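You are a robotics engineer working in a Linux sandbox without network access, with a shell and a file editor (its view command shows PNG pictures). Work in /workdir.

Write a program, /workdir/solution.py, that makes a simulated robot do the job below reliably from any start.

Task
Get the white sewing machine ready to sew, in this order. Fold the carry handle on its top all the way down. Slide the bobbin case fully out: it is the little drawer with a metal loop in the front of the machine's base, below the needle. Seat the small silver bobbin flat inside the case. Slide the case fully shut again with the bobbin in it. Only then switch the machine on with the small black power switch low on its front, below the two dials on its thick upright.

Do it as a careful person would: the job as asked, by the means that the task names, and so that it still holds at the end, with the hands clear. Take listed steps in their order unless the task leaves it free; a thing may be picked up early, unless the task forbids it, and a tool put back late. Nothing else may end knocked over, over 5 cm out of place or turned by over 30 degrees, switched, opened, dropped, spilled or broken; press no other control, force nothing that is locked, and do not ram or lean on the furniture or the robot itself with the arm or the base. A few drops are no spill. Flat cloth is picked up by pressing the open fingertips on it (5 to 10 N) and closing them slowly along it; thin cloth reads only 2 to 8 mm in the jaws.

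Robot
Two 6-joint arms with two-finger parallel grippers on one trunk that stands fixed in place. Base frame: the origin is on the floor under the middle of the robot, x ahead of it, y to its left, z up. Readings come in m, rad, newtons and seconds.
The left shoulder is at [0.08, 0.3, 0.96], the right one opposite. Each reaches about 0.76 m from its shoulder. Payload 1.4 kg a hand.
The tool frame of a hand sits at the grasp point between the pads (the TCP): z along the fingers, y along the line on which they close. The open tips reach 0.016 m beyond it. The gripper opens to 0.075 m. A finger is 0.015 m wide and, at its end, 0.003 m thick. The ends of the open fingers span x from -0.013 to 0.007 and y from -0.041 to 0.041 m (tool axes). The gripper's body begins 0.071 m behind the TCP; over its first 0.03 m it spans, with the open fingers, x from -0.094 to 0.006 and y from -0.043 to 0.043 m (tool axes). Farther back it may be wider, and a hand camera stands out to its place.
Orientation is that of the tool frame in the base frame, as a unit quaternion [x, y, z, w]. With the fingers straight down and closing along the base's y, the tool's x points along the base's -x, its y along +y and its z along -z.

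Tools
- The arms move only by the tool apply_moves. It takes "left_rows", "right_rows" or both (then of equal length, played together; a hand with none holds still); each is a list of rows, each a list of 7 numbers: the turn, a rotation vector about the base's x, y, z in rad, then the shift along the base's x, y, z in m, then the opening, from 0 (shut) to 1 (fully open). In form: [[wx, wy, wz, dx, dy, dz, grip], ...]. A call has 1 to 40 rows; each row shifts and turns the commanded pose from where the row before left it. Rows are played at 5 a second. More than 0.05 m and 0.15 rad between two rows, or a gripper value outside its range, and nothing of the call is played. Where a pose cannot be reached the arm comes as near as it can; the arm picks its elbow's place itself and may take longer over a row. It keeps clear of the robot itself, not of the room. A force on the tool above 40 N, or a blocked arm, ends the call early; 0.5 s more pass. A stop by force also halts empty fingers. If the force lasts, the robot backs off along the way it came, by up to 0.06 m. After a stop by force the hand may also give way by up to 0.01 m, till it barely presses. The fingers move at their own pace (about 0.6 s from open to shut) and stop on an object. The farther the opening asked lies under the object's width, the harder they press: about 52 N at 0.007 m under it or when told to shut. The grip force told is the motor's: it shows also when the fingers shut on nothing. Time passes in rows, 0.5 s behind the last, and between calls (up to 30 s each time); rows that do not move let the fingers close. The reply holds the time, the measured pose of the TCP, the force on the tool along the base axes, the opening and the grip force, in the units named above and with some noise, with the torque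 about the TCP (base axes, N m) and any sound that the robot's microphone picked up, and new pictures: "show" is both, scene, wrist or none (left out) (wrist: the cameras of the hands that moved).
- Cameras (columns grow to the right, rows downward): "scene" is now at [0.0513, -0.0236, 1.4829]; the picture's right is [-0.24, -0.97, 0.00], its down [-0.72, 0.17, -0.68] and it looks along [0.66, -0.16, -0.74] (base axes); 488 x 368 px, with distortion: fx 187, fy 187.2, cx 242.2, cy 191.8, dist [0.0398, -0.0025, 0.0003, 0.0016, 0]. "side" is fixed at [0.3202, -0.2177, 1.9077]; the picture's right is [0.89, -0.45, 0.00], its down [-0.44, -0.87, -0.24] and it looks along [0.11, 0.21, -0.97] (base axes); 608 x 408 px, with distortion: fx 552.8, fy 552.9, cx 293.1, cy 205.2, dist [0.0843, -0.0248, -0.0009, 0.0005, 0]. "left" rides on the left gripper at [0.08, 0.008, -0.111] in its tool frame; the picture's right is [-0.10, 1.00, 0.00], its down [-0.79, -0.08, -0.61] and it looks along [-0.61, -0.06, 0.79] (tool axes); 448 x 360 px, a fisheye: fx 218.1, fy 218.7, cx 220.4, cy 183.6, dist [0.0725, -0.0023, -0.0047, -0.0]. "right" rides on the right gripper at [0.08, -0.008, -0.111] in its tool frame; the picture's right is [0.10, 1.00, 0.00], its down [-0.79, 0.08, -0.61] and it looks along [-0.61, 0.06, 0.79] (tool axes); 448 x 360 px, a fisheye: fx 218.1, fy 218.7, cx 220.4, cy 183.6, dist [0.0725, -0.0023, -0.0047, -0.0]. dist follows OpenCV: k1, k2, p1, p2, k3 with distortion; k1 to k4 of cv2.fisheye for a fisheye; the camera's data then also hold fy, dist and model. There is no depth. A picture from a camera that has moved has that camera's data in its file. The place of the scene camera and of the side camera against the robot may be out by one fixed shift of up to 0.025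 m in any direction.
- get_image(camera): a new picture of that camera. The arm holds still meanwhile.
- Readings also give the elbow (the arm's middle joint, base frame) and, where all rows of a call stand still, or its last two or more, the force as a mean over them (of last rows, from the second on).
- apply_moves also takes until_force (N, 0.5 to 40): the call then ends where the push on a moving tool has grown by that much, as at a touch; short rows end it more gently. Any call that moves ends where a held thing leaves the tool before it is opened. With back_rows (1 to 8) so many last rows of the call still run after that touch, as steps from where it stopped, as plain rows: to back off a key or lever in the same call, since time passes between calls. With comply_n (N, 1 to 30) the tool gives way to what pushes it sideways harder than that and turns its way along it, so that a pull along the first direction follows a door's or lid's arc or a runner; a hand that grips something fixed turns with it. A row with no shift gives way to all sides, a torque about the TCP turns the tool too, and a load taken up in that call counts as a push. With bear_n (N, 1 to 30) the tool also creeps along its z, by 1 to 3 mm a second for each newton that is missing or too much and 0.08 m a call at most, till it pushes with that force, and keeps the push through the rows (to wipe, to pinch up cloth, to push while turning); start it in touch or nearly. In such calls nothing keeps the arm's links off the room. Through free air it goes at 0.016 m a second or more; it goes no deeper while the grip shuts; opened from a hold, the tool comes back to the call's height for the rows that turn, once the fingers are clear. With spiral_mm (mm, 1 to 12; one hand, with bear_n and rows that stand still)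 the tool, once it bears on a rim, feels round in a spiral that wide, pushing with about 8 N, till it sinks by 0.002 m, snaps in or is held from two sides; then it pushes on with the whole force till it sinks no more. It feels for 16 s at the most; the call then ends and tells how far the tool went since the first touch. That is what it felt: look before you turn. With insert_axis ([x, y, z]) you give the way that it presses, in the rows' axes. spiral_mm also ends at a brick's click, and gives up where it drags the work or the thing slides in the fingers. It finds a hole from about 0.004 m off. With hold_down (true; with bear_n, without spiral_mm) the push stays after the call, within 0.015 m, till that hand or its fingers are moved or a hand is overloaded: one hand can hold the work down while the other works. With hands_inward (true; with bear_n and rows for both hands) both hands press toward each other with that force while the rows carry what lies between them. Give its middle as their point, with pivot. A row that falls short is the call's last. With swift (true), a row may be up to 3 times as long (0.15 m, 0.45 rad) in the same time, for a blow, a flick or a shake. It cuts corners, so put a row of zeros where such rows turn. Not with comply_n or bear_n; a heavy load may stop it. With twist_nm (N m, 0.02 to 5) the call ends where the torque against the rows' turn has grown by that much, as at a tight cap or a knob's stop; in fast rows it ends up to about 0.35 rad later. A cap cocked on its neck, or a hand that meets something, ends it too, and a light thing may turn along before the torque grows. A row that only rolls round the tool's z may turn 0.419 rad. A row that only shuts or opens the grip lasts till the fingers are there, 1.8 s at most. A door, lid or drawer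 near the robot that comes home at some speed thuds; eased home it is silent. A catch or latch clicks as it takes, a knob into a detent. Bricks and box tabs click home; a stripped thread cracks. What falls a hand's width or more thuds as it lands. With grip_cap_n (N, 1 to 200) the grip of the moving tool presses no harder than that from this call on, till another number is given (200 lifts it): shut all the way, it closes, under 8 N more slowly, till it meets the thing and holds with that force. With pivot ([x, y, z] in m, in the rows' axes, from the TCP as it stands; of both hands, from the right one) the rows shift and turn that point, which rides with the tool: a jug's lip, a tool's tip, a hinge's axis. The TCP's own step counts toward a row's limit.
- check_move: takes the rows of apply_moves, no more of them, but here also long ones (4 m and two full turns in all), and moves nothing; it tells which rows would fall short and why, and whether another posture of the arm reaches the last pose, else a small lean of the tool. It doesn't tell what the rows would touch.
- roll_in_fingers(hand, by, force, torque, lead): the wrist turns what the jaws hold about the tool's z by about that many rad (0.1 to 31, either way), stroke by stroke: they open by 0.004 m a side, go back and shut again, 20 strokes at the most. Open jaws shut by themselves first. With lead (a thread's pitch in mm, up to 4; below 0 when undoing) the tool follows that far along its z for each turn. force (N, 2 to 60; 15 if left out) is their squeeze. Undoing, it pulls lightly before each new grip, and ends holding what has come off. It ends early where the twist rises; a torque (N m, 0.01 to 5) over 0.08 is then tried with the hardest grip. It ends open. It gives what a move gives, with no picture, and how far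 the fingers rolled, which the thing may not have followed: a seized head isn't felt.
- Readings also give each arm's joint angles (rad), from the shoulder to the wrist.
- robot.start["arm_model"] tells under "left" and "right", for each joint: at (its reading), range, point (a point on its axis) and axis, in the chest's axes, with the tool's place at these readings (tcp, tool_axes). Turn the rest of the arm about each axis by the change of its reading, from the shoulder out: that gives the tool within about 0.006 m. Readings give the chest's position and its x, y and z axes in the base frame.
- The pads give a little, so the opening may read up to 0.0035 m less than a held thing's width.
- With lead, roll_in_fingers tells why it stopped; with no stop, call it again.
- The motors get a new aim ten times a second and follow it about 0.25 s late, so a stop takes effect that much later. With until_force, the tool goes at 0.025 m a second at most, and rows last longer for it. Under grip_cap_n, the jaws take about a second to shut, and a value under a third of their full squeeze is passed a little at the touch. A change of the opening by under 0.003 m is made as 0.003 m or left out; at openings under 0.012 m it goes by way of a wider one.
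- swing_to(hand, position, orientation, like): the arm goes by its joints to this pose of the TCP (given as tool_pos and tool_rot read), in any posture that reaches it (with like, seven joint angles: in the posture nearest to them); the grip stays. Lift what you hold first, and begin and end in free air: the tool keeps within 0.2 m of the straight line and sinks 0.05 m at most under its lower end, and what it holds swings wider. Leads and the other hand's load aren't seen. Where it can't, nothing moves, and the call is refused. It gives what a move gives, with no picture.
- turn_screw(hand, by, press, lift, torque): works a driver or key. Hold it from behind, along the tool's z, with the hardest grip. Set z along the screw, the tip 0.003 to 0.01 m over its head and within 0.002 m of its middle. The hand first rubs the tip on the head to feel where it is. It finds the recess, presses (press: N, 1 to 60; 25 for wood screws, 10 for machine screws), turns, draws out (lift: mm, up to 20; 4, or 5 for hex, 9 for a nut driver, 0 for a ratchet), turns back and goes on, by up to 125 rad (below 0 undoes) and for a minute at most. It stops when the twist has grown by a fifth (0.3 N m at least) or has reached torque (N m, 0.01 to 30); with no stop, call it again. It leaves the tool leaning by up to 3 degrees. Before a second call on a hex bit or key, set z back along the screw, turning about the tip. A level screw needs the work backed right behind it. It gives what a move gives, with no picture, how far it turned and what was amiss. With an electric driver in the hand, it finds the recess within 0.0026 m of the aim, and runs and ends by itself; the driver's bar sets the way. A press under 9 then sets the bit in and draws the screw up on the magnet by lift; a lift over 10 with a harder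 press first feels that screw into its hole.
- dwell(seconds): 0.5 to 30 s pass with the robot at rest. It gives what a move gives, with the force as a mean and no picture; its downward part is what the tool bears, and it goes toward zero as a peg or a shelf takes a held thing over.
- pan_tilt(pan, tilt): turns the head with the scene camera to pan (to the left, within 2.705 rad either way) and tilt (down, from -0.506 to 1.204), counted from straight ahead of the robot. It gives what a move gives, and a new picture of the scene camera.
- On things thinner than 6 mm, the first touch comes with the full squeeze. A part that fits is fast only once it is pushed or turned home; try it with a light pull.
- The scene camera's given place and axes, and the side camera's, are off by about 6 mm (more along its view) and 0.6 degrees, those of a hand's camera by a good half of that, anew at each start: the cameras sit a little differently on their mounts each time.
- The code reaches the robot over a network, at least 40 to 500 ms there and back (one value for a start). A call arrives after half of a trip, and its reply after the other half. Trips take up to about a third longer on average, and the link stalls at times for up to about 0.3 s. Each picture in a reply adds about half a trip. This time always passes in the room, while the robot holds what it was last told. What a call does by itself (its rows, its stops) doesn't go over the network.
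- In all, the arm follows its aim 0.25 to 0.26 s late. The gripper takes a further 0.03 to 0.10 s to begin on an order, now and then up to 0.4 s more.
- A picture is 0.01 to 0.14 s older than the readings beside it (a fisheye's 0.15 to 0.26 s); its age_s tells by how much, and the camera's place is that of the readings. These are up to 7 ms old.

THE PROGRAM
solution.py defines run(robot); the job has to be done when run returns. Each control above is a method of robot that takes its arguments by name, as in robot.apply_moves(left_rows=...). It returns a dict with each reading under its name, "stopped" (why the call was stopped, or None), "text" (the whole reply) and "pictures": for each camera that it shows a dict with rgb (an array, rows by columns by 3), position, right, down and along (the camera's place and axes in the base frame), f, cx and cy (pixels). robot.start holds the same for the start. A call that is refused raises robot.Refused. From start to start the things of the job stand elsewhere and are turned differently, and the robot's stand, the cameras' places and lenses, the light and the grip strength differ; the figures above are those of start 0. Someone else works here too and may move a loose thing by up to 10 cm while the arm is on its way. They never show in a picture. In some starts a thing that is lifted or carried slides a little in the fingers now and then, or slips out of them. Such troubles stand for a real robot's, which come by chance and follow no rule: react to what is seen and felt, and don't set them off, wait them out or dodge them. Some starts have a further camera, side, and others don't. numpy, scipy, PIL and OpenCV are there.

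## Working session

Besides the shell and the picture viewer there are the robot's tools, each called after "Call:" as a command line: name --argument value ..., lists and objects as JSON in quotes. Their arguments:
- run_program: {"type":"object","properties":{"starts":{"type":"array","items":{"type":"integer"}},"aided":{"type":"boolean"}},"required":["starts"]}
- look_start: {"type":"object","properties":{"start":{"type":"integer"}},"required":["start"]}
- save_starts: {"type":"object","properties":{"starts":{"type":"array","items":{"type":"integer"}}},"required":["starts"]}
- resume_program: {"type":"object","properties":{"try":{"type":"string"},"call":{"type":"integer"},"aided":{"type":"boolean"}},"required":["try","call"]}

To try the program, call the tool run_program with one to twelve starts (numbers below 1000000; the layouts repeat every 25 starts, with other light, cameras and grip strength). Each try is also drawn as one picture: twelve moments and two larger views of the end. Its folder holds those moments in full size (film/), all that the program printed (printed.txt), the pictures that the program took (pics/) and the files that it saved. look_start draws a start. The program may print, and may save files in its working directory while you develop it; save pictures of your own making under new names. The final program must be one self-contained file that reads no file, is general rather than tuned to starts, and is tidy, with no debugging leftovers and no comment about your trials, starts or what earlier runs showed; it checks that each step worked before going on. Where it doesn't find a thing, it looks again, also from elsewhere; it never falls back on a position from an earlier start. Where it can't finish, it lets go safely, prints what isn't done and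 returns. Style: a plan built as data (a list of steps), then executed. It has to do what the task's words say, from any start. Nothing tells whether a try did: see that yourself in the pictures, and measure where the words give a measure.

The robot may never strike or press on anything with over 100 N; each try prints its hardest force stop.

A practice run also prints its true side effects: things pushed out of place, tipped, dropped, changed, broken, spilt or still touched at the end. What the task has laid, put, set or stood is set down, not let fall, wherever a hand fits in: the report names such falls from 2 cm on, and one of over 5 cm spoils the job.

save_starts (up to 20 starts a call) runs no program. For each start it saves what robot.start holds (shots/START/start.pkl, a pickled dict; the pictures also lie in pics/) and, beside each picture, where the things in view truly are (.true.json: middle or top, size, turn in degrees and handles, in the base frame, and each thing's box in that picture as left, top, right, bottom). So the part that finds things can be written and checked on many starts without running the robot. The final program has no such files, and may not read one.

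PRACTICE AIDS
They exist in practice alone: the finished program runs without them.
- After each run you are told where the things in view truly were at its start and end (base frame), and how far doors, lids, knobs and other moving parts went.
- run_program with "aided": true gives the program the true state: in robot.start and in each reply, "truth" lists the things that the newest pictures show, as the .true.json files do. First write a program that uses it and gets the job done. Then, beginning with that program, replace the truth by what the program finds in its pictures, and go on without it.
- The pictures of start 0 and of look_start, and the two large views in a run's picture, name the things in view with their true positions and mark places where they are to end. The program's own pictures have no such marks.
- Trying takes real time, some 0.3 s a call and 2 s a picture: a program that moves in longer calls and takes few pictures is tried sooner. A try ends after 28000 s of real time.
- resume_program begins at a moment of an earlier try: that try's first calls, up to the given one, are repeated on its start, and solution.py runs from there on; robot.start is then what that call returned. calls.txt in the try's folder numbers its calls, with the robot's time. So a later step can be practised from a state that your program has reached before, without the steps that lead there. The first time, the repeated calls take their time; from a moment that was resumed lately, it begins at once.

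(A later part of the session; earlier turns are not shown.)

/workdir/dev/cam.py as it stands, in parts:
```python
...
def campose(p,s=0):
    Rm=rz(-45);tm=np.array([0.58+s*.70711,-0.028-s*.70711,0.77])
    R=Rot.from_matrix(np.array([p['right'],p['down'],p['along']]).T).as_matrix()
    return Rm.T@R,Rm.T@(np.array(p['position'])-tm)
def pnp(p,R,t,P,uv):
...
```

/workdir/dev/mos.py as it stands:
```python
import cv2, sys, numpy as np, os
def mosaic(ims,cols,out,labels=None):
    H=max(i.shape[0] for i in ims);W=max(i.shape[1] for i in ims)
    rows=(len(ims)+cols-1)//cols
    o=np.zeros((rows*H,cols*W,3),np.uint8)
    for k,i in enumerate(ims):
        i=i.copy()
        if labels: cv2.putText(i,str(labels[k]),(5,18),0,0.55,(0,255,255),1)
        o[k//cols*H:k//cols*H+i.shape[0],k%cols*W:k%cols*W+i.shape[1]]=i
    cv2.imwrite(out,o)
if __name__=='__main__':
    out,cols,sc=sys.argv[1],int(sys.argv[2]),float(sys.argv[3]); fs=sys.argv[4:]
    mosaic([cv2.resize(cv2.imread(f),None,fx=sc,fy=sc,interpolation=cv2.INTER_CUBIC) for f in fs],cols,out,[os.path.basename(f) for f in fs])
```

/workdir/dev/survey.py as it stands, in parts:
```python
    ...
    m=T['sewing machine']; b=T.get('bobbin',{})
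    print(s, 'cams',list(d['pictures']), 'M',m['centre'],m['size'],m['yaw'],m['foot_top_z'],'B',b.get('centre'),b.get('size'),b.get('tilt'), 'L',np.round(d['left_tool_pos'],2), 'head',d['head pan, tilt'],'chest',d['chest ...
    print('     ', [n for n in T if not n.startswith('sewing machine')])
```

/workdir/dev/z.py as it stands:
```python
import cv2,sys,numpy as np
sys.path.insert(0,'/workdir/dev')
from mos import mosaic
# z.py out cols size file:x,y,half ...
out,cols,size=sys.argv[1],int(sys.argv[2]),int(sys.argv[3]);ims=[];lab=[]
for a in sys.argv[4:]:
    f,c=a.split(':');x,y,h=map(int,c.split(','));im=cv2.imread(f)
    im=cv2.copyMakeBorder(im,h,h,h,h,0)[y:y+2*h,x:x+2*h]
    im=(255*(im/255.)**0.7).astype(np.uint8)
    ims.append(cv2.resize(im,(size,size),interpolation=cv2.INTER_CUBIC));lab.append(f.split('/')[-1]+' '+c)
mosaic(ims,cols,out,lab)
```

```bash
cd /workdir
mkdir -p src; cat > src/10_geometry.py <<'E'
import itertools
from typing import NamedTuple

import cv2
import numpy as np
from scipy.spatial.transform import Rotation

X, Y, Z = np.eye(3)


# ---------------------------------------------------------------- geometry

def vec(*values):
    return np.array(values, float)


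def unit(v):
    return v / np.maximum(np.linalg.norm(v, axis=-1, keepdims=True), 1e-12)


def dot(a, b):
    return np.sum(a * b, axis=-1)


def turn(rotvec):
    return Rotation.from_rotvec(rotvec).as_matrix()


def turn_between(start, end):
    return Rotation.from_matrix(end @ start.T).as_rotvec()


class Pose(NamedTuple):
    rot: np.ndarray
    pos: np.ndarray

    def __matmul__(self, other):
        return Pose(self.rot @ other.rot, self.rot @ other.pos + self.pos)

    def inverse(self):
        return Pose(self.rot.T, -self.rot.T @ self.pos)

    def apply(self, points):
        return points @ self.rot.T + self.pos

    def shifted(self, shift):
        return Pose(self.rot, self.pos + shift)

    def nudged(self, twist, about):
        """Turned by twist[:3] about a point, then shifted by twist[3:]."""
        rot = turn(twist[:3])
        return Pose(rot @ self.rot, rot @ (self.pos - about) + about + twist[3:])


def aim(heading, pitch, roll=0.0, lean=0.0):
    """Tool orientation, in degrees: fingers pitched from straight down toward
    the heading, rolled about themselves and leant over about the heading."""
    heading, pitch, roll, lean = np.radians([heading, pitch, roll, lean])
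    down = np.diag([-1.0, 1.0, -1.0])
    return turn(heading * Z) @ turn(lean * X) @ turn(-pitch * Y) @ down @ turn(roll * Z)

E
cat > src/20_vision.py <<'E'

# ---------------------------------------------------------------- pictures

RED, WARM, BRIGHT, UNTEAL = range(4)


class View:
    """A picture with its lens, its camera's read pose and its colour channels."""

    def __init__(self, picture):
        axes = np.array([picture["right"], picture["down"], picture["along"]]).T
        self.pose = Pose(Rotation.from_matrix(axes).as_matrix(), vec(*picture["position"]))
        self.focal = vec(picture["f"], picture.get("fy", picture["f"]))
        self.centre = vec(picture["cx"], picture["cy"])
        self.dist = vec(*picture.get("dist", np.zeros(5)))
        self.fisheye = picture.get("model") == "fisheye"
        self.rgb = cv2.GaussianBlur(np.asarray(picture["rgb"], np.float32), (0, 0), 0.7)
        red, green, blue = np.moveaxis(np.log(self.rgb + 15.0), 2, 0)
        self.channels = np.stack([red, red - blue, (red + green + blue) / 3, 2 * (red - green)])
        self.free = np.zeros(red.shape, np.uint8)
        self.free[4:-4, 4:-4] = 1
        if self.fisheye:
            rows, cols = np.indices(red.shape)
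            self.free[np.hypot(cols - self.centre[0], rows - self.centre[1]) > 1.1 * self.focal[0]] = 0

    def project(self, points):
        """Pixels of points given in the camera's frame."""
        x, y, z = np.moveaxis(points, -1, 0)
        k = self.dist
        if self.fisheye:
            r = np.hypot(x, y) + 1e-12
            angle = np.minimum(np.arctan2(r, z), 1.6)
            scale = angle * np.polyval([k[3], k[2], k[1], k[0], 1], angle ** 2) / r
            flat = np.stack([x * scale, y * scale], -1)
        else:
            a, b = np.clip([x / np.maximum(z, 1e-3), y / np.maximum(z, 1e-3)], -2, 2)
            r2 = a * a + b * b
            scale = np.polyval([k[4], k[1], k[0], 1], r2)
            flat = np.stack([a * scale + 2 * k[2] * a * b + k[3] * (r2 + 2 * a * a),
                             b * scale + 2 * k[3] * a * b + k[2] * (r2 + 2 * b * b)], -1)
        return flat * self.focal + self.centre

    def rays(self, pixels):
        """Unit directions of pixels in the camera's frame."""
        flat = ((np.asarray(pixels, float) - self.centre) / self.focal).reshape(-1, 1, 2)
        undistort = cv2.fisheye.undistortPoints if self.fisheye else cv2.undistortPoints
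        flat = undistort(flat, np.eye(3), self.dist).reshape(-1, 2)
        return unit(np.c_[flat, np.ones(len(flat))])

    def sample(self, channel, pixels):
        """Bilinear samples; channel broadcasts against the pixels."""
        _, height, width = self.channels.shape
        x = np.clip(pixels[..., 0], 0, width - 1.001)
        y = np.clip(pixels[..., 1], 0, height - 1.001)
        col, row = x.astype(int), y.astype(int)
        x, y = x - col, y - row
        flat, at = self.channels.ravel(), (channel * height + row) * width + col
        return ((flat[at] * (1 - x) + flat[at + 1] * x) * (1 - y)
                + (flat[at + width] * (1 - x) + flat[at + width + 1] * x) * y)

    def shows(self, pixels):
        height, width = self.free.shape
        col = np.clip(np.rint(pixels[..., 0]), 0, width - 1).astype(int)
        row = np.clip(np.rint(pixels[..., 1]), 0, height - 1).astype(int)
        return self.free[row, col] > 0

    def cover(self, points, margin=2):
        """Leave the hull of these camera-frame points out of all fits."""
        hull = cv2.convexHull(np.rint(self.project(points)).astype(np.int32))
        cv2.fillConvexPoly(self.free, hull, 0)
        cv2.polylines(self.free, [hull], True, 0, 2 * margin + 1)


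# ---------------------------------------------------------------- edge models
# A model is a table of edge samples. Across each, one colour channel rises
# toward "out". A mark lies on a surface with the normal "face"; a contour
# (face zero) is a rounded corner that shows only where it bounds the solid.

EDGE = np.dtype([("at", float, 3), ("along", float, 3), ("out", float, 3), ("face", float, 3),
                 ("round", float), ("channel", int), ("weight", float)])


def edge(at, along, out, channel, face=0.0, rounding=0.0, weight=1.0):
    table = np.zeros(len(at), EDGE)
    table["at"], table["along"], table["out"], table["face"] = at, unit(along), unit(out), face
    table["round"], table["channel"], table["weight"] = rounding, channel, weight
    return table


def line(start, end, out, channel, step=0.008, **options):
    count = max(2, round(np.linalg.norm(end - start) / step))
    share = (np.arange(count)[:, None] + 0.5) / count
    return edge(start + share * (end - start), end - start, out, channel, **options)


def spokes(axis, count):
    first = unit(np.cross(axis, X if abs(axis[0]) < 0.9 else Y))
    angles = np.linspace(0, 2 * np.pi, count, endpoint=False)[:, None]
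    return np.cos(angles) * first + np.sin(angles) * np.cross(axis, first)


def disc(centre, axis, radius, thickness, channel, count=16):
    """Contour of a short cylinder whose face lies at centre."""
    out = spokes(axis, count)
    return np.concatenate([
        edge(centre - depth * axis + radius * out, np.cross(axis, out), out + side * axis, channel)
        for depth, side in ((0, 1), (thickness, -1))])


def box(low, high, rounding, channel, **options):
    """Contour of a box with rounded edges."""
    bounds = np.array([low + rounding, high - rounding])
    parts = []
    for axis, first, second in itertools.product(range(3), (0, 1), (0, 1)):
        across = [(axis + 1) % 3, (axis + 2) % 3]
        ends, out = bounds.copy(), np.zeros(3)
        ends[:, across] = bounds[(first, second), across]
        out[across] = 2 * first - 1, 2 * second - 1
        parts.append(line(*ends, out, channel, rounding=rounding, **options))
    return np.concatenate(parts)


def box_span(origin, directions, solids):
    """Where each ray enters each of the solids; inf where it misses."""
    slope = 1 / np.where(np.abs(directions) < 1e-9, 1e-9, directions)
    cuts = (solids[None] - origin) * slope[:, None, None]
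    enter, leave = cuts.min(2).max(2), cuts.max(2).min(2)
    return np.where((enter < leave) & (leave > 0), enter, np.inf)


class Model(NamedTuple):
    edges: np.ndarray
    solids: np.ndarray = np.zeros((0, 2, 3))


class Fit(NamedTuple):
    camera: Pose
    support: float
    share: float
    spread: np.ndarray


def visible_edges(view, model, camera):
    """The samples that show from this camera pose: table, points, pixels, normals."""
    edges = model.edges
    sight = unit(edges["at"] - camera.pos)
    side = unit(np.cross(edges["along"], sight))
    side *= np.sign(dot(side, edges["out"]))[:, None]
    is_mark = edges["face"].any(1)
    keep = np.where(is_mark, dot(edges["face"], sight) < -0.12, dot(side, edges["out"]) > 0.705)
    edges, side, is_mark = edges[keep], side[keep], is_mark[keep]
    points = edges["at"] + edges["round"][:, None] * side
    to_camera = camera.inverse()
    pixels = view.project(to_camera.apply(points))
    keep = view.shows(pixels)
    if len(model.solids):
        way = points + 0.001 * side - camera.pos
        entry = box_span(camera.pos, way, model.solids).min(1)
        keep &= np.where(is_mark | (edges["channel"] != WARM), entry > 0.995, np.isinf(entry))
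    edges, points, pixels, side = edges[keep], points[keep], pixels[keep], side[keep]
    tangent = unit(view.project(to_camera.apply(points + 1e-4 * edges["along"])) - pixels)
    normal = tangent[:, ::-1] * (1, -1)
    outward = view.project(to_camera.apply(points + 1e-4 * side)) - pixels
    return edges, points, pixels, normal * np.sign(dot(normal, outward))[:, None]


def match_edges(view, edges, pixels, normal, reach):
    """Offset along each normal to the nearby edge, and how clear that edge is."""
    step = 0.5 if reach < 5 else 1.0
    half = round(1 / step)
    offsets = np.arange(-reach - 1, reach + 1 + step / 2, step)
    across = pixels[:, None] + offsets[:, None] * normal[:, None]
    tangent = (normal[:, ::-1] * (1, -1))[:, None]
    channel = edges["channel"][:, None]
    profile = sum(view.sample(channel, across + s * tangent) for s in (-1.0, 1.0)) / 2
    rise = profile[:, 2 * half:] - profile[:, :-2 * half]
    free = view.shows(across)
    before, here, after = rise[:, :-2], rise[:, 1:-1], rise[:, 2:]
    offsets = offsets[half + 1:-half - 1]
    peak = (here >= before) & (here > after) & (free[:, 2 * half:] & free[:, :-2 * half])[:, 1:-1]
    clear = np.clip((here - 0.03) / 0.12, 0, 1) * peak
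    best = np.argmax(clear * (1 + here) * np.exp(-(offsets / reach) ** 2), 1)
    pick = np.arange(len(edges)), best
    bend = np.minimum(before[pick] - 2 * here[pick] + after[pick], -1e-6)
    fraction = np.clip((before[pick] - after[pick]) / (2 * bend), -0.5, 0.5)
    return offsets[best] + step * fraction, clear[pick]


def fit_camera(view, model, guess, leeway, about, reaches=(12, 8, 6, 4, 3, 3, 2.5), start=None):
    """The camera pose in the model's frame that lays the model on the picture.

    leeway holds how far the guess may be off: turns about the point `about`
    (rad) and shifts (m), along the model's axes."""
    leeway = np.asarray(leeway, float)
    twist = np.zeros(6) if start is None else np.array(start, float)
    for reach in reaches:
        camera = guess.nudged(twist, about)
        edges, points, pixels, normal = visible_edges(view, model, camera)
        if len(edges) < 6:
            return Fit(guess, 0.0, 0.0, np.diag(leeway ** 2))
        offset, clear = match_edges(view, edges, pixels, normal, reach)
        slopes = np.stack([
            dot(view.project(guess.nudged(twist + d, about).inverse().apply(points)) - pixels, normal)
            for d in 1e-5 * np.eye(6)], 1) / 1e-5
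        change = np.zeros(6)
        for scale in (0.6 * reach, 0.35 * reach, 0.25 * reach):
            miss = offset - slopes @ change
            weight = edges["weight"] * clear / (1 + (miss / scale) ** 2) / max(scale, 1) ** 2
            normal_matrix = slopes.T @ (weight[:, None] * slopes) + np.diag(leeway ** -2)
            change = np.linalg.solve(normal_matrix, slopes.T @ (weight * offset) - twist / leeway ** 2)
        twist += change
    agree = edges["weight"] * clear * np.exp(-(miss / 1.2) ** 2)
    return Fit(guess.nudged(twist, about), agree.sum(), agree.sum() / edges["weight"].sum(),
               np.linalg.inv(normal_matrix))

E
cat > dev/mdl.py <<'E'
import sys,glob,json,pickle
for f in sorted(glob.glob('/workdir/src/[12]*.py')): exec(compile(open(f).read(),f,'exec'))
sys.path.insert(0,'/workdir/dev')
from mos import mosaic
np.set_printoptions(precision=4,suppress=True,linewidth=170)
def load(f):
    p=json.load(open(f.replace('.png','.json'))); p['rgb']=cv2.imread(f)[:,:,::-1].copy(); return p
def true_machine(start):
    s={14:.1,16:-.1,17:.05,19:.05,21:.1,23:.1,24:.1}.get(start%25,0)
    return Pose(turn(-np.pi/4*Z),vec(0.58+s*.70711,-0.028-s*.70711,0.77))
def overlay(view,model,camera,sc=2,crop=None,raw=None):
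    im=(255*(np.clip(view.rgb if raw is None else raw,0,255)[:,:,::-1]/255.)**0.75).astype(np.uint8)
    im[view.free==0]=(im[view.free==0]*0.6+np.array([60,0,0])).astype(np.uint8)
    im=cv2.resize(im,None,fx=sc,fy=sc,interpolation=cv2.INTER_CUBIC)
    e,P,px,n=visible_edges(view,model,camera)
    if len(e):
        off,cl=match_edges(view,e,px,n,2.5)
        for p,o,c in zip(px,off,cl):
            cv2.circle(im,tuple(np.rint(((p+.5)*sc-.5)*8).astype(int)),10,(0,255,0) if c>0.3 and abs(o)<1 else (0,255,255) if c>0.3 else (0,0,255),-1,cv2.LINE_AA,3)
    if crop is not None: im=im[int(crop[1]*sc):int(crop[3]*sc),int(crop[0]*sc):int(crop[2]*sc)]
    return im
E
cat > dev/par.py <<'E'
from mdl import *
P0=dict(bx=.2,by=.085,bz=.07,bz0=.002,br=.005,ux0=.07,ux1=.2,uy=.065,uz=.28,ur=.015,ax0=-.18,ay=.05,az0=.19,az1=.293,ar=.015,hx0=-.18,hx1=-.09,hy=.05,hz=.15,hr=.012,
 s0=.012,s1=.017,sp=.0005,d1y=-.083,d1r=.0125,d2y=-.083,d2r=.018,d3y=-.068,d3r=.0115,dt=.006,ky=-.055,kr=.011,fx=.023,fz0=.03,fz1=.056,fy=-.089)
def machine(p,out=0.0):
    class o: pass
    o.__dict__; q=type('q',(),p)
    B=[(vec(-q.bx,-q.by,q.bz0),vec(q.bx,q.by,q.bz),q.br),(vec(q.ux0,-q.uy,0.066),vec(q.ux1,q.uy,q.uz),q.ur),(vec(q.ax0,-q.ay,q.az0),vec(.09,q.ay,q.az1),q.ar),(vec(q.hx0,-q.hy,q.hz),vec(q.hx1,q.hy,.215),q.hr)]
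    E=[box(lo,hi,r,WARM,step=0.008 if i==0 else 0.012,weight=0.5) for i,(lo,hi,r) in enumerate(B)]
    for z,s in((q.s0,-1),(q.s1,1)):
        E.append(line(vec(-.192,-q.by-q.sp,z),vec(.192,-q.by-q.sp,z),s*Z,RED,face=-Y))
        E.append(line(vec(-q.bx-q.sp,-.078,z),vec(-q.bx-q.sp,.078,z),s*Z,RED,face=-X))
    E+=[disc(vec(.135,q.d1y,.15),-Y,q.d1r,q.dt,BRIGHT),disc(vec(.135,q.d2y,.225),-Y,q.d2r,q.dt,BRIGHT),disc(vec(-.06,q.d3y,.25),-Y,q.d3r,q.dt,BRIGHT),disc(vec(-.15,q.ky,.185),-Y,q.kr,.003,RED)]
    E.append(box(vec(-.135-q.fx,q.fy-out,q.fz0),vec(-.135+q.fx,q.fy+.003-out,q.fz1),0.0,UNTEAL,step=0.004))
    return Model(np.concatenate(E),np.array([[lo+0.3*r,hi-0.3*r] for lo,hi,r in B]))
E
cat > dev/t1.py <<'E'
from par import *
import time
M=true_machine(0); ims=[];lab=[]
for f in sorted(glob.glob('/workdir/runs/003_start0/pics/0*t.png'))[2:]:
    v=View(load(f)); g=M.inverse()@v.pose; m=machine(P0); t=time.time()
    fits=[fit_camera(v,m,g,[.07]*3+[.01]*3,g.pos+g.rot[:,2]*0.13,start=[*w,0,0,0]) for w in [np.zeros(3)]+[s*.05*a for a in np.eye(3) for s in(-1,1)]]
    ft=max(fits,key=lambda f:f.support)
    print(f[-13:],'%.2f'%(time.time()-t),np.round([f.support for f in fits]),'%.2f'%ft.share,np.degrees(turn_between(g.rot,ft.camera.rot)).round(1),((ft.camera.pos-g.pos)*1000).round(1),(np.sqrt(np.diag(ft.spread))[3:]*1000).round(1))
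    ims.append(overlay(v,m,ft.camera,1.4));lab.append(f[-13:])
mosaic([ims[i] for i in(0,2,4,5,6,7,9,11,13)],3,'/workdir/dev/a.png')
E
cd dev; python3 t1.py
```

```text
002_right.png 0.10 [177. 177.  36. 176. 177. 177. 134.] 0.59 [-1.9  2.3 -2.2] [-3.  -2.7 -4.1] [1.8 0.8 1.4]
004_right.png 0.10 [ 84. 152.  74.  83. 152. 152.  83.] 0.60 [-2.5  0.6 -2.1] [ 3.4 -4.2  0.9] [0.9 0.7 1.2]
007_right.png 0.10 [70. 67. 65. 71. 58. 71. 62.] 0.32 [-7.5  0.5 -2.4] [ 3.   9.8 27.4] [1.  1.3 1.7]
009_right.png 0.09 [56. 55. 55. 58. 65. 65. 59.] 0.30 [-2.   0.6 -3.1] [ 0.6 -4.7 10.1] [1.  0.9 1.5]
011_right.png 0.10 [ 89. 178.  75.  80.  72.  86.  76.] 0.59 [-2.2  2.2 -1.7] [-3.7 -1.6 -5.9] [0.9 0.5 0.7]
014_right.png 0.10 [ 71. 141.  71. 140.  93.  70.  68.] 0.55 [-1.6  3.1 -0.9] [-1.3  0.6 -4.9] [1.  0.8 0.7]
016_right.png 0.09 [31. 78. 65. 29. 64. 56. 31.] 0.48 [-2.   2.8 -2. ] [-14.5  -5.2  -1.3] [0.7 0.8 0.7]
018_right.png 0.11 [107. 192. 122. 106. 121. 121. 106.] 0.64 [-1.7  2.8 -1.7] [-3.3 -2.6 -6.6] [0.8 0.5 0.7]
021_right.png 0.09 [82. 82. 29. 82. 80. 82. 35.] 0.58 [-1.5  2.4 -2.4] [-7.2 -4.8 -7. ] [1.2 0.8 0.6]
023_right.png 0.08 [29. 38. 24. 27. 38. 26. 24.] 0.44 [-1.4  2.  -2.1] [-7.1 -5.7 -7.5] [1.3 1.4 1. ]
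/027_left.png 0.08 [58. 58. 58. 58. 58. 58. 58.] 0.48 [ 1.4 -1.3  1.6] [-2.8 -6.6 -5.9] [1.5 5.1 5.3]
/029_left.png 0.09 [93. 93. 93. 94. 93. 93. 94.] 0.41 [ 1.2 -3.6  1.3] [ -8.6  -4.7 -16.1] [1.3 0.8 2. ]
/031_left.png 0.11 [141. 141. 141. 141. 134. 134. 141.] 0.46 [ 0.6 -0.6  0.9] [-3.5 -2.1 -0.6] [0.5 0.4 0.8]
/033_left.png 0.11 [171. 171. 171. 171. 171. 171. 171.] 0.56 [1.1 0.5 1.1] [-1.1 -3.6  1. ] [0.3 0.2 0.5]
036_right.png 0.11 [152. 152.  36. 152. 152. 152. 144.] 0.50 [-1.8  2.4 -1.5] [-1.5 -1.7 -2.9] [2.1 1.  1.7]
```

View /workdir/dev/a.png

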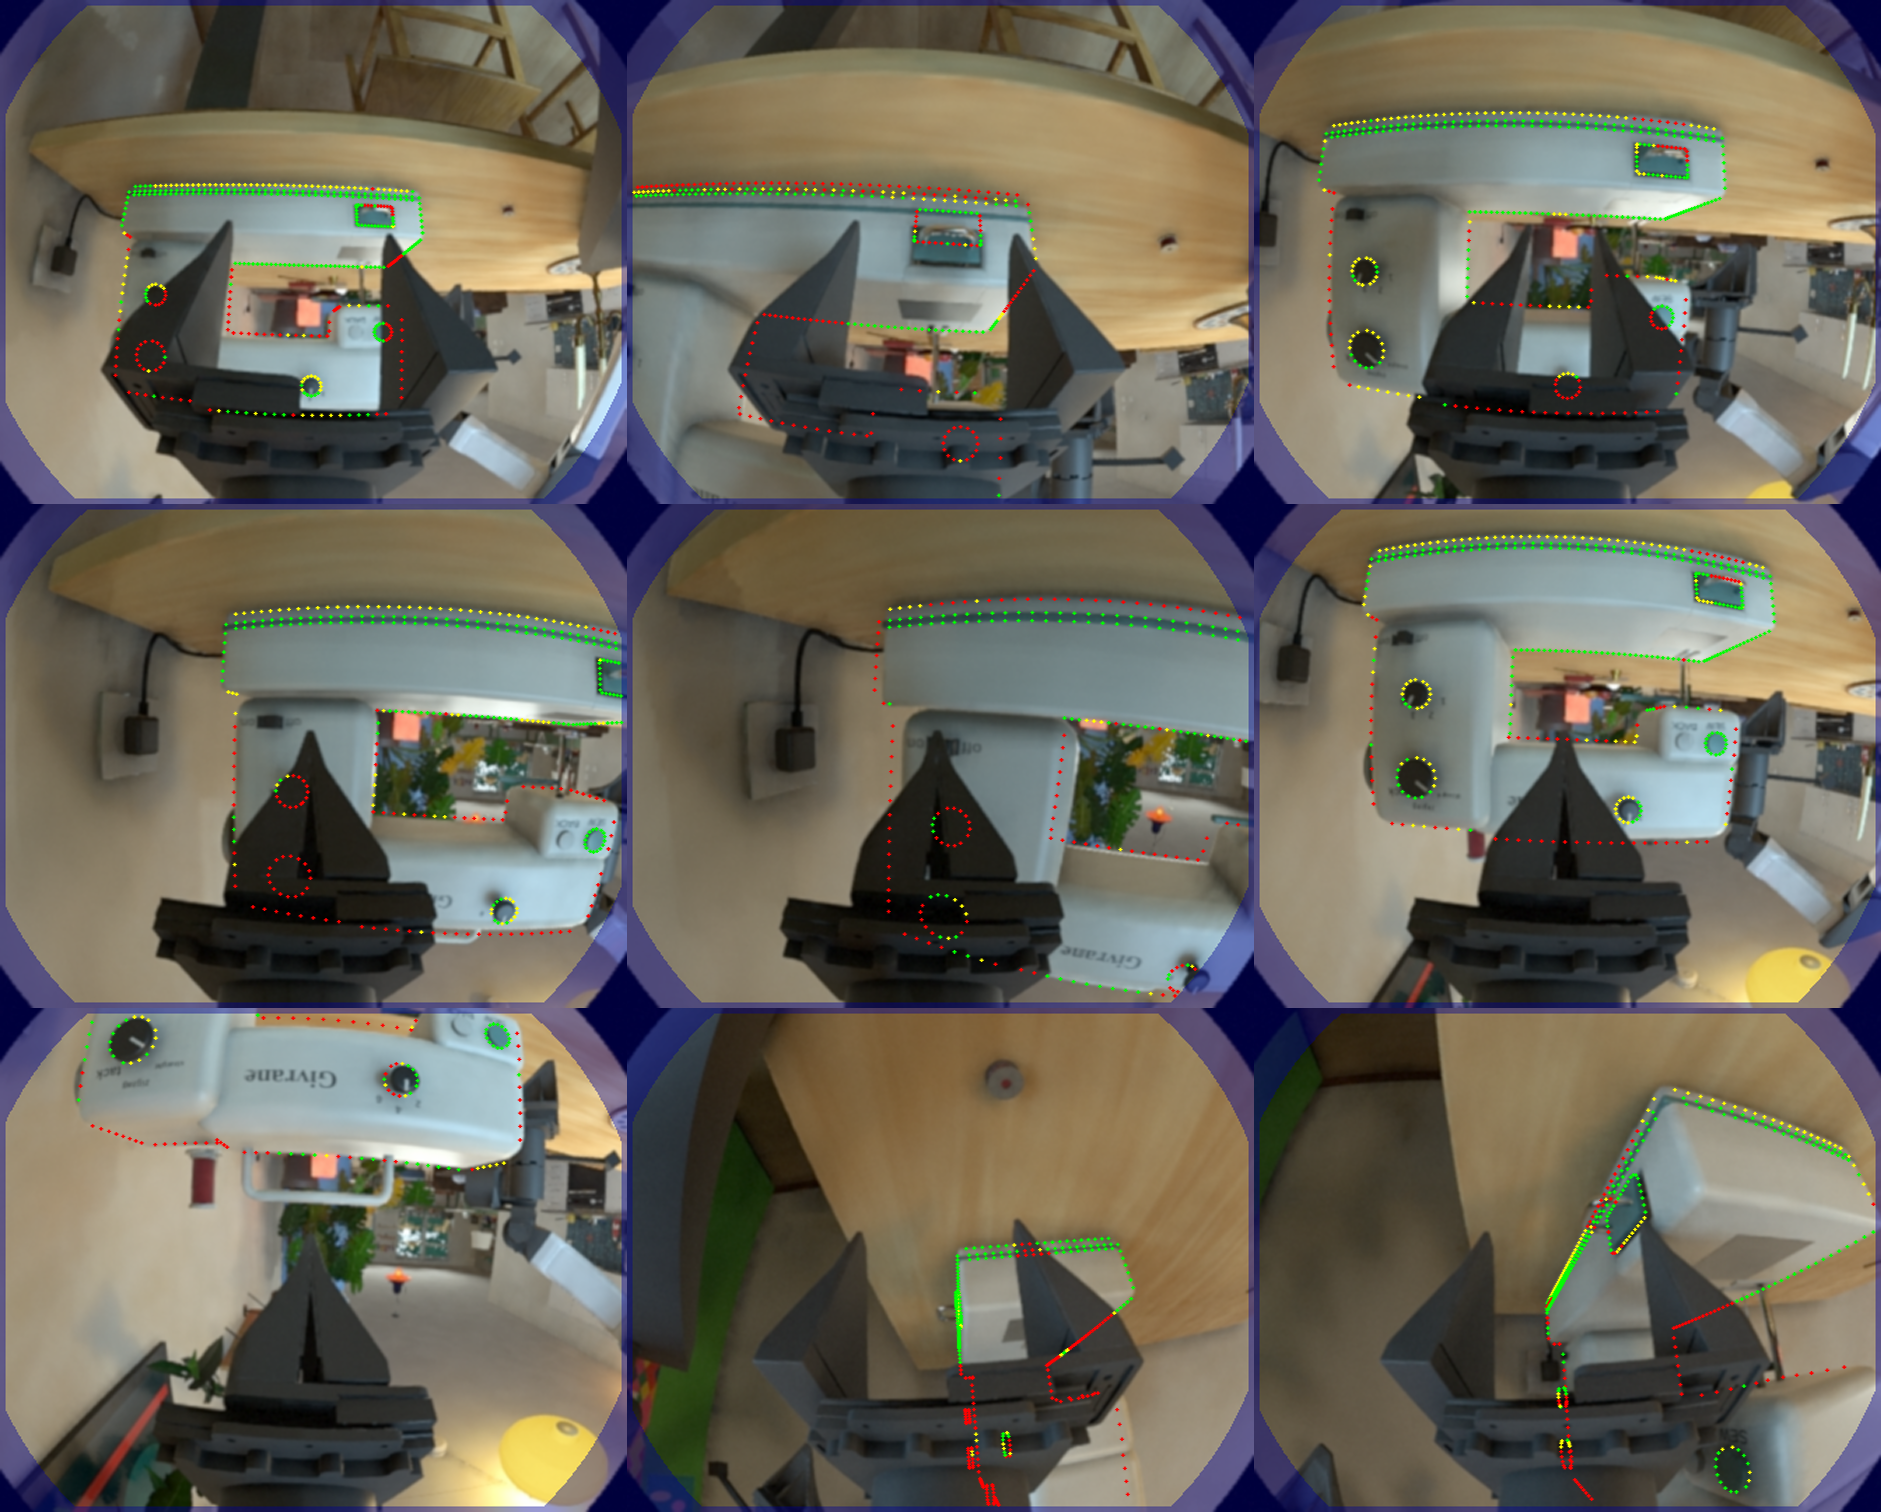

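```bash
cd /workdir; python3 - <<'E'
import re
s=open('src/20_vision.py').read()
s=s.replace('''        red, green, blue = np.moveaxis(np.log(self.rgb + 15.0), 2, 0)
        self.channels = np.stack([red, red - blue, (red + green + blue) / 3, 2 * (red - green)])
''','''        red, green, blue = np.moveaxis(self.rgb, 2, 0)
        grey = self.rgb.mean(2)
        light = cv2.GaussianBlur(grey, (0, 0), 10) + 12
        self.channels = np.stack([red, 0.6 * red - blue, grey, 2 * (red - green)]) / light
''')
s=s.replace('''                 ("round", float), ("channel", int), ("weight", float)])''','''                 ("round", float), ("length", float), ("channel", int), ("weight", float)])''')
s=s.replace('''def edge(at, along, out, channel, face=0.0, rounding=0.0, weight=1.0):
    table = np.zeros(len(at), EDGE)
    table["at"], table["along"], table["out"], table["face"] = at, unit(along), unit(out), face
''','''def edge(at, along, out, channel, face=0.0, rounding=0.0, weight=1.0):
    table = np.zeros(len(at), EDGE)
    table["at"], table["along"], table["out"], table["face"] = at, unit(along), unit(out), face
    table["length"] = np.linalg.norm(along, axis=-1)
''')
s=s.replace("return edge(start + share * (end - start), end - start, out, channel, **options)","return edge(start + share * (end - start), (end - start) / count, out, channel, **options)")
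s=s.replace('''    out = spokes(axis, count)
    return np.concatenate([
        edge(centre - depth * axis + radius * out, np.cross(axis, out), out + side * axis, channel)
        for depth, side in ((0, 1), (thickness, -1))])''','''    out = spokes(axis, count)
    along = np.cross(axis, out) * 2 * np.pi * radius / count
    return np.concatenate([edge(centre - depth * axis + radius * out, along, out + side * axis, channel)
                           for depth, side in ((0, 1), (thickness, -1))])''')
s=s.replace('''    tangent = unit(view.project(to_camera.apply(points + 1e-4 * edges["along"])) - pixels)
    normal = tangent[:, ::-1] * (1, -1)
''','''    tangent = (view.project(to_camera.apply(points + 1e-4 * edges["along"])) - pixels) / 1e-4
    edges["weight"] *= np.minimum(np.linalg.norm(tangent, axis=1) * edges["length"] / 4, 1.5)
    normal = unit(tangent)[:, ::-1] * (1, -1)
''')
open('src/20_vision.py','w').write(s)
E
cat >> dev/par.py <<'E'

F0=dict(i0=.0155,i1=.0155,i2=.0142,i3=.0088,i4=.0008,i5=-.0112,t0=.003,t1=.0048,t2=.0066,t3=.0079,t4=.0138,t5=.0197,e=.0155)
def fingers(p,w=0.075):
    q=type('q',(),p);E=[]
    for s in(-1,1):
        inner=[vec(x,s*w/2,z) for x,z in zip((.004,-.003,-.0063,-.011,-.0182,-.0256),(q.i0,q.i1,q.i2,q.i3,q.i4,q.i5))]
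        outer=[vec(.006,s*(w/2+t),z) for t,z in zip((q.t0,q.t1,q.t2,q.t3,q.t4,q.t5),(.012,.002,-.009,-.0135,-.027,-.042))]
        E+=[line(a,b,-s*Y,RED,step=.003,face=X) for a,b in zip(inner,inner[1:])]+[line(a,b,s*Y,RED,step=.003,face=X) for a,b in zip(outer,outer[1:])]
        E.append(line(vec(.005,s*(w/2+.0008),q.e),vec(.005,s*(w/2+.0022),q.e),Z,RED,face=X,weight=6))
    return Model(np.concatenate(E))
def cover_hand(v,mount,w):
    inv=mount.inverse()
    for s in(-1,1):
        for pts in ([(.006,0,.016),(-.006,0,.016),(.006,.003,.016),(.006,.008,-.014),(.006,0,-.014),(-.028,0,-.014),(-.028,.008,-.014)],[(.006,.008,-.014),(.006,0,-.014),(-.028,0,-.014),(.008,.025,-.055),(.008,0,-.055),(-.07,0,-.075),(.008,.022,-.075),(.008,0,-.075)]):
            P=np.array(pts); P[:,1]=s*(P[:,1]+w/2); v.cover(inv.apply(P))
    v.cover(inv.apply(np.array([(x,y,z) for x in(.008,-.09) for y in(-.05,0,.05) for z in(-.056,-.12,-.2)])))
def shots(runs,cams=('left','right')):
    out=[]
    for run in runs:
        run=glob.glob(f'/workdir/runs/{run}_*')[0]; st=int(run.split('start')[1]); L=pickle.load(open(run+'/log.pkl','rb')); last=None;k=0
        for tag,r in L:
            if 'left_tool_pos' in r: last=r
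            for c,p in r['pictures'].items():
                if c in cams and last is not None:
                    T=Pose(Rotation.from_quat(last[c+'_tool_rot']).as_matrix(),vec(*last[c+'_tool_pos']))
                    out.append(dict(start=st,run=run,cam=c,pic=p,tool=T,w=last[c+'_width'],q=last[c+'_joint angles'],truth=r.get('truth'),tag=tag,k=k));k+=1
    return out
def ba(items,build,p0,keys,prior=0.004,iters=6,reach=3,lee=[.07]*3+[.01]*3):
    "items: dicts with view, guess, cam (current), about, arg"
    p=dict(p0)
    for it in range(iters):
        H=np.eye(len(keys))/prior**2; g=-np.array([p[k]-p0[k] for k in keys])/prior**2; sh=[]
        for I in items:
            arg=I.get('arg',()); m=build(p,*arg); v=I['view']
            f=fit_camera(v,m,I['camera'],lee if 'lee' not in I else I['lee'],I['about'],reaches=(reach,reach)); I['camera']=cam=f.camera; sh.append(f.share); I['share']=f.share
            ed=m.edges.copy(); ed['length']=m.edges['length']+np.arange(len(ed))*1e-12
            e,P,px,n=visible_edges(v,Model(ed,m.solids),cam)
            if len(e)<10: continue
            idx=np.rint((e['length'][:,None]-m.edges['length'][None])/1e-12)==np.arange(len(ed))[None]; idx=idx.argmax(1)
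            off,cl=match_edges(v,e,px,n,reach); w=e['weight']*cl/(1+(off/1.0)**2)
            Jc=np.stack([dot(v.project(cam.nudged(d,I['about']).inverse().apply(P))-px,n) for d in 1e-5*np.eye(6)],1)/1e-5
            side=(P-e['at'])/np.maximum(e['round'],1e-9)[:,None]; Jp=[]
            for k in keys:
                m2=cache(build,p,k,arg)
                if len(m2.edges)!=len(ed): Jp.append(np.zeros(len(e)));continue
                e2=m2.edges[idx]; Jp.append(dot(v.project(cam.inverse().apply(e2['at']+side*e2['round'][:,None]))-px,n)/1e-7)
            Jp=np.array(Jp).T
            A=Jc.T@(w[:,None]*Jc)+np.diag(np.array(I.get('lee',lee))**-2.); B=Jc.T@(w[:,None]*Jp)
            H+=Jp.T@(w[:,None]*Jp)-B.T@np.linalg.solve(A,B); g+=Jp.T@(w*off)-B.T@np.linalg.solve(A,Jc.T@(w*off))
        d=np.linalg.solve(H,g)
        for k,x in zip(keys,d): p[k]+=x
        _c.clear()
    print('share',np.mean(sh).round(3)); sd=np.sqrt(np.diag(np.linalg.inv(H)))
    print(' '.join(f'{k}={p[k]*1000:.1f}({s*1000:.1f})' for k,s in zip(keys,sd)))
    return p
_c={}
def cache(build,p,k,arg):
    if (k,arg) not in _c:
        q=dict(p);q[k]+=1e-7;_c[k,arg]=build(q,*arg)
    return _c[k,arg]
E
cat > dev/t2.py <<'E'
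from par import *
items=[];m=fingers(F0)
for s in range(40):
    d=pickle.load(open(f'/workdir/shots/{s}/start.pkl','rb')); v=View(d['pictures']['left'])
    T=Pose(Rotation.from_quat(d['left_tool_rot']).as_matrix(),vec(*d['left_tool_pos'])); g=T.inverse()@v.pose
    f=max([fit_camera(v,m,g,[.006]*3+[.003]*3,g.pos,start=[0,0,0,*w]) for w in [np.zeros(3)]+[s*.004*a for a in np.eye(3) for s in(-1,1)]],key=lambda f:f.support)
    items.append(dict(view=v,guess=g,camera=f.camera,about=g.pos,lee=[.003]*3+[.003]*3))
def rep():
    D=np.array([np.r_[np.degrees(turn_between(I['guess'].rot,I['camera'].rot)),1000*(I['camera'].pos-I['guess'].pos)] for I in items]); print(D.mean(0),D.std(0),np.abs(D).max(0))
rep()
p=ba(items,fingers,F0,list(F0),prior=0.0005,iters=3); rep(); print(np.round([I['share'] for I in items],2))
ims=[]
for I in items[:2]:
    ims.append(overlay(I['view'],fingers(p),I['camera'],3,(85,135,375,295)))
for S in [shots(['003'])[i] for i in(3,5)]:
    v=View(S['pic']); cover_hand(v,S['tool'].inverse()@v.pose,S['w']); ims.append(overlay(v,fingers(p,S['w']),S['tool'].inverse()@v.pose,3,(85,145,375,305)))
mosaic(ims,2,'/workdir/dev/a.png')
E
cd dev; python3 t2.py
```

```text
[ 0.0054 -0.1328 -0.0046  0.0361  0.395   0.6765] [0.1472 0.0922 0.0946 3.2103 1.9888 2.774 ] [0.3441 0.3544 0.291  8.1795 4.2847 6.0265]
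share 0.988
i0=15.3(0.3) i1=15.5(0.3) i2=14.3(0.3) i3=8.8(0.3) i4=0.6(0.3) i5=-11.2(0.4) t0=2.8(0.2) t1=4.6(0.1) t2=6.5(0.1) t3=7.7(0.2) t4=13.5(0.2) t5=19.7(0.2) e=15.9(0.3)
[ 0.0042 -0.1715 -0.0079 -0.0485  0.3714  0.7817] [0.1777 0.1387 0.1155 3.2617 2.0019 2.8822] [0.4012 0.5033 0.3569 8.3531 4.3724 6.1976]
[0.99 0.99 0.99 0.99 0.97 0.99 0.99 0.99 0.99 0.99 0.99 0.99 0.99 0.99 0.99 0.99 0.99 0.99 0.99 0.98 0.98 0.99 0.99 0.99 0.99 0.99 0.98 0.99 0.99 0.97 0.98 0.99 0.97
 0.99 0.99 0.99 0.99 0.99 0.99 1.  ]
```

View /workdir/dev/a.png

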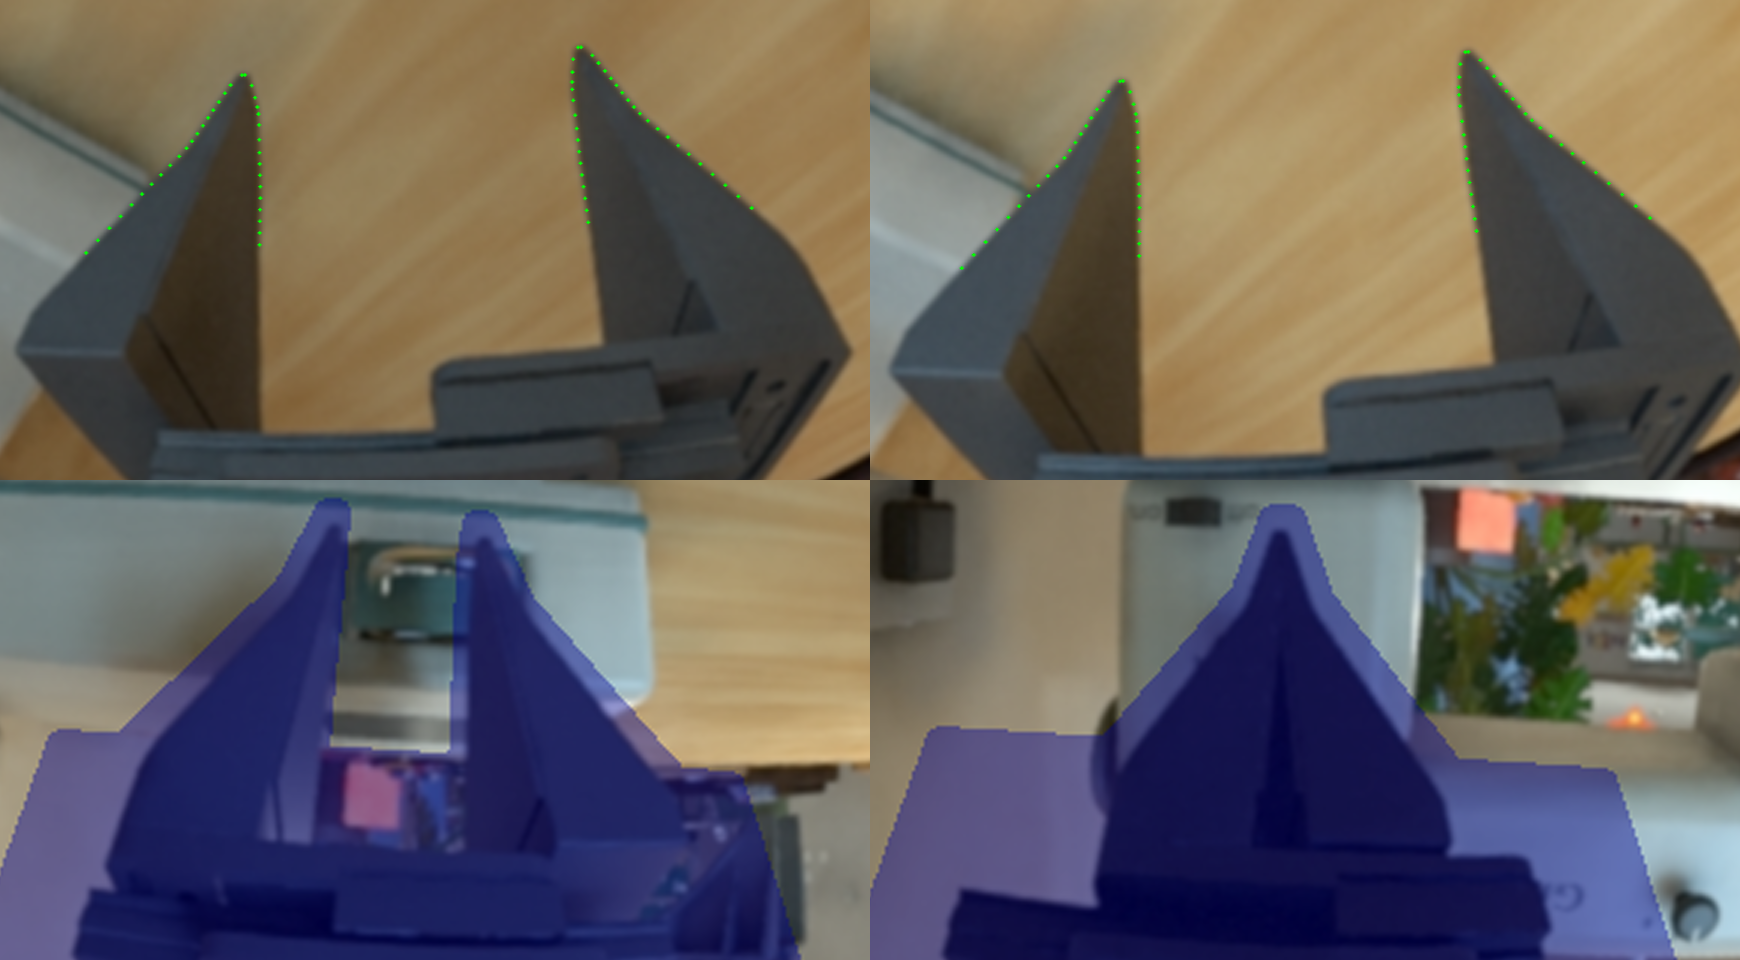

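```bash
cd /workdir; sed -i 's/for x in(.008,-.09) for y in(-.05,0,.05) for z in(-.056,-.12,-.2)/for x in(.008,-.09) for y in(-.045,0,.045) for z in(-.068,-.12,-.2)/' dev/par.py
cat >> dev/par.py <<'E'
F1={k:v/1000 for k,v in dict(i0=15.4,i1=15.5,i2=14.3,i3=8.8,i4=0.6,i5=-11.2,t0=2.8,t1=4.6,t2=6.5,t3=7.7,t4=13.5,t5=19.7,e=15.9).items()}
def calib(S):
    best=None
    for s in S:
        if s['w']<0.05: continue
        v=View(s['pic']); g=s['tool'].inverse()@v.pose; m=fingers(F1,s['w'])
        f=max([fit_camera(v,m,g,[.004]*3+[.003]*3,g.pos,start=[0,0,0,*w]) for w in [np.zeros(3)]+[k*.004*a for a in np.eye(3) for k in(-1,1)]],key=lambda f:f.support)
        if best is None or f.support>best.support: best=f
    return best.camera
def prep(runs,p,cams=('left','right'),out=lambda s:0.0,verbose=True):
    items=[]
    for run in runs:
        for cam in cams:
            S=shots([run],[cam])
            if not S: continue
            mount=calib(S[:4]); M=true_machine(S[0]['start']); tw=None
            for s in S:
                v=View(s['pic']); cover_hand(v,mount,s['w']); T=M.inverse()@s['tool']; g=T@mount; m=machine(p,out(s))
                starts=[np.zeros(6)]+[np.r_[k*.05*a,0,0,0] for a in np.eye(3) for k in(-1,1)]+([tw] if tw is not None else [])
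                f=max([fit_camera(v,m,g,[.06]*3+[.006]*3,T.pos,start=w) for w in starts],key=lambda f:f.support)
                s.update(view=v,guess=g,camera=f.camera,about=T.pos,T=T,mount=mount,arg=(out(s),),share=f.share)
                if f.share>0.5 or tw is None: tw=np.r_[turn_between(g.rot,f.camera.rot),(f.camera@mount.inverse()).pos-T.pos]
                items.append(s)
    return items
def report(items):
    for I in items:
        Tt=I['camera']@I['mount'].inverse();T=I['T'];w=np.degrees(turn_between(T.rot,Tt.rot))
        print(I['start'],I['cam'][0],I['k'],'%.2f'%I['share'],'at',T.pos.round(3),'dp',((Tt.pos-T.pos)*1000).round(1),'dR',w.round(1),'tool',(T.rot.T@w).round(1))
E
cat > dev/t3.py <<'E'
from par import *
items=prep(['003','004'],P0)
good=[I for I in items if I['share']>0.45]; print(len(good),len(items))
keys=[k for k in P0 if k not in('bx','by')]
p=ba(good,machine,P0,keys,iters=5,reach=4); p=ba(good,machine,p,keys,iters=3)
pickle.dump(p,open('p1.pkl','wb'))
items=prep(['003','004'],p); report(items)
E
cd dev; python3 t3.py
```

```text
Traceback (most recent call last):
  File "/workdir/dev/t3.py", line 2, in <module>
    items=prep(['003','004'],P0)
  File "/workdir/dev/par.py", line 90, in prep
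    mount=calib(S[:4]); M=true_machine(S[0]['start']); tw=None
  File "/workdir/dev/par.py", line 83, in calib
    return best.camera
           ^^^^^^^^^^^
AttributeError: 'NoneType' object has no attribute 'camera'
```

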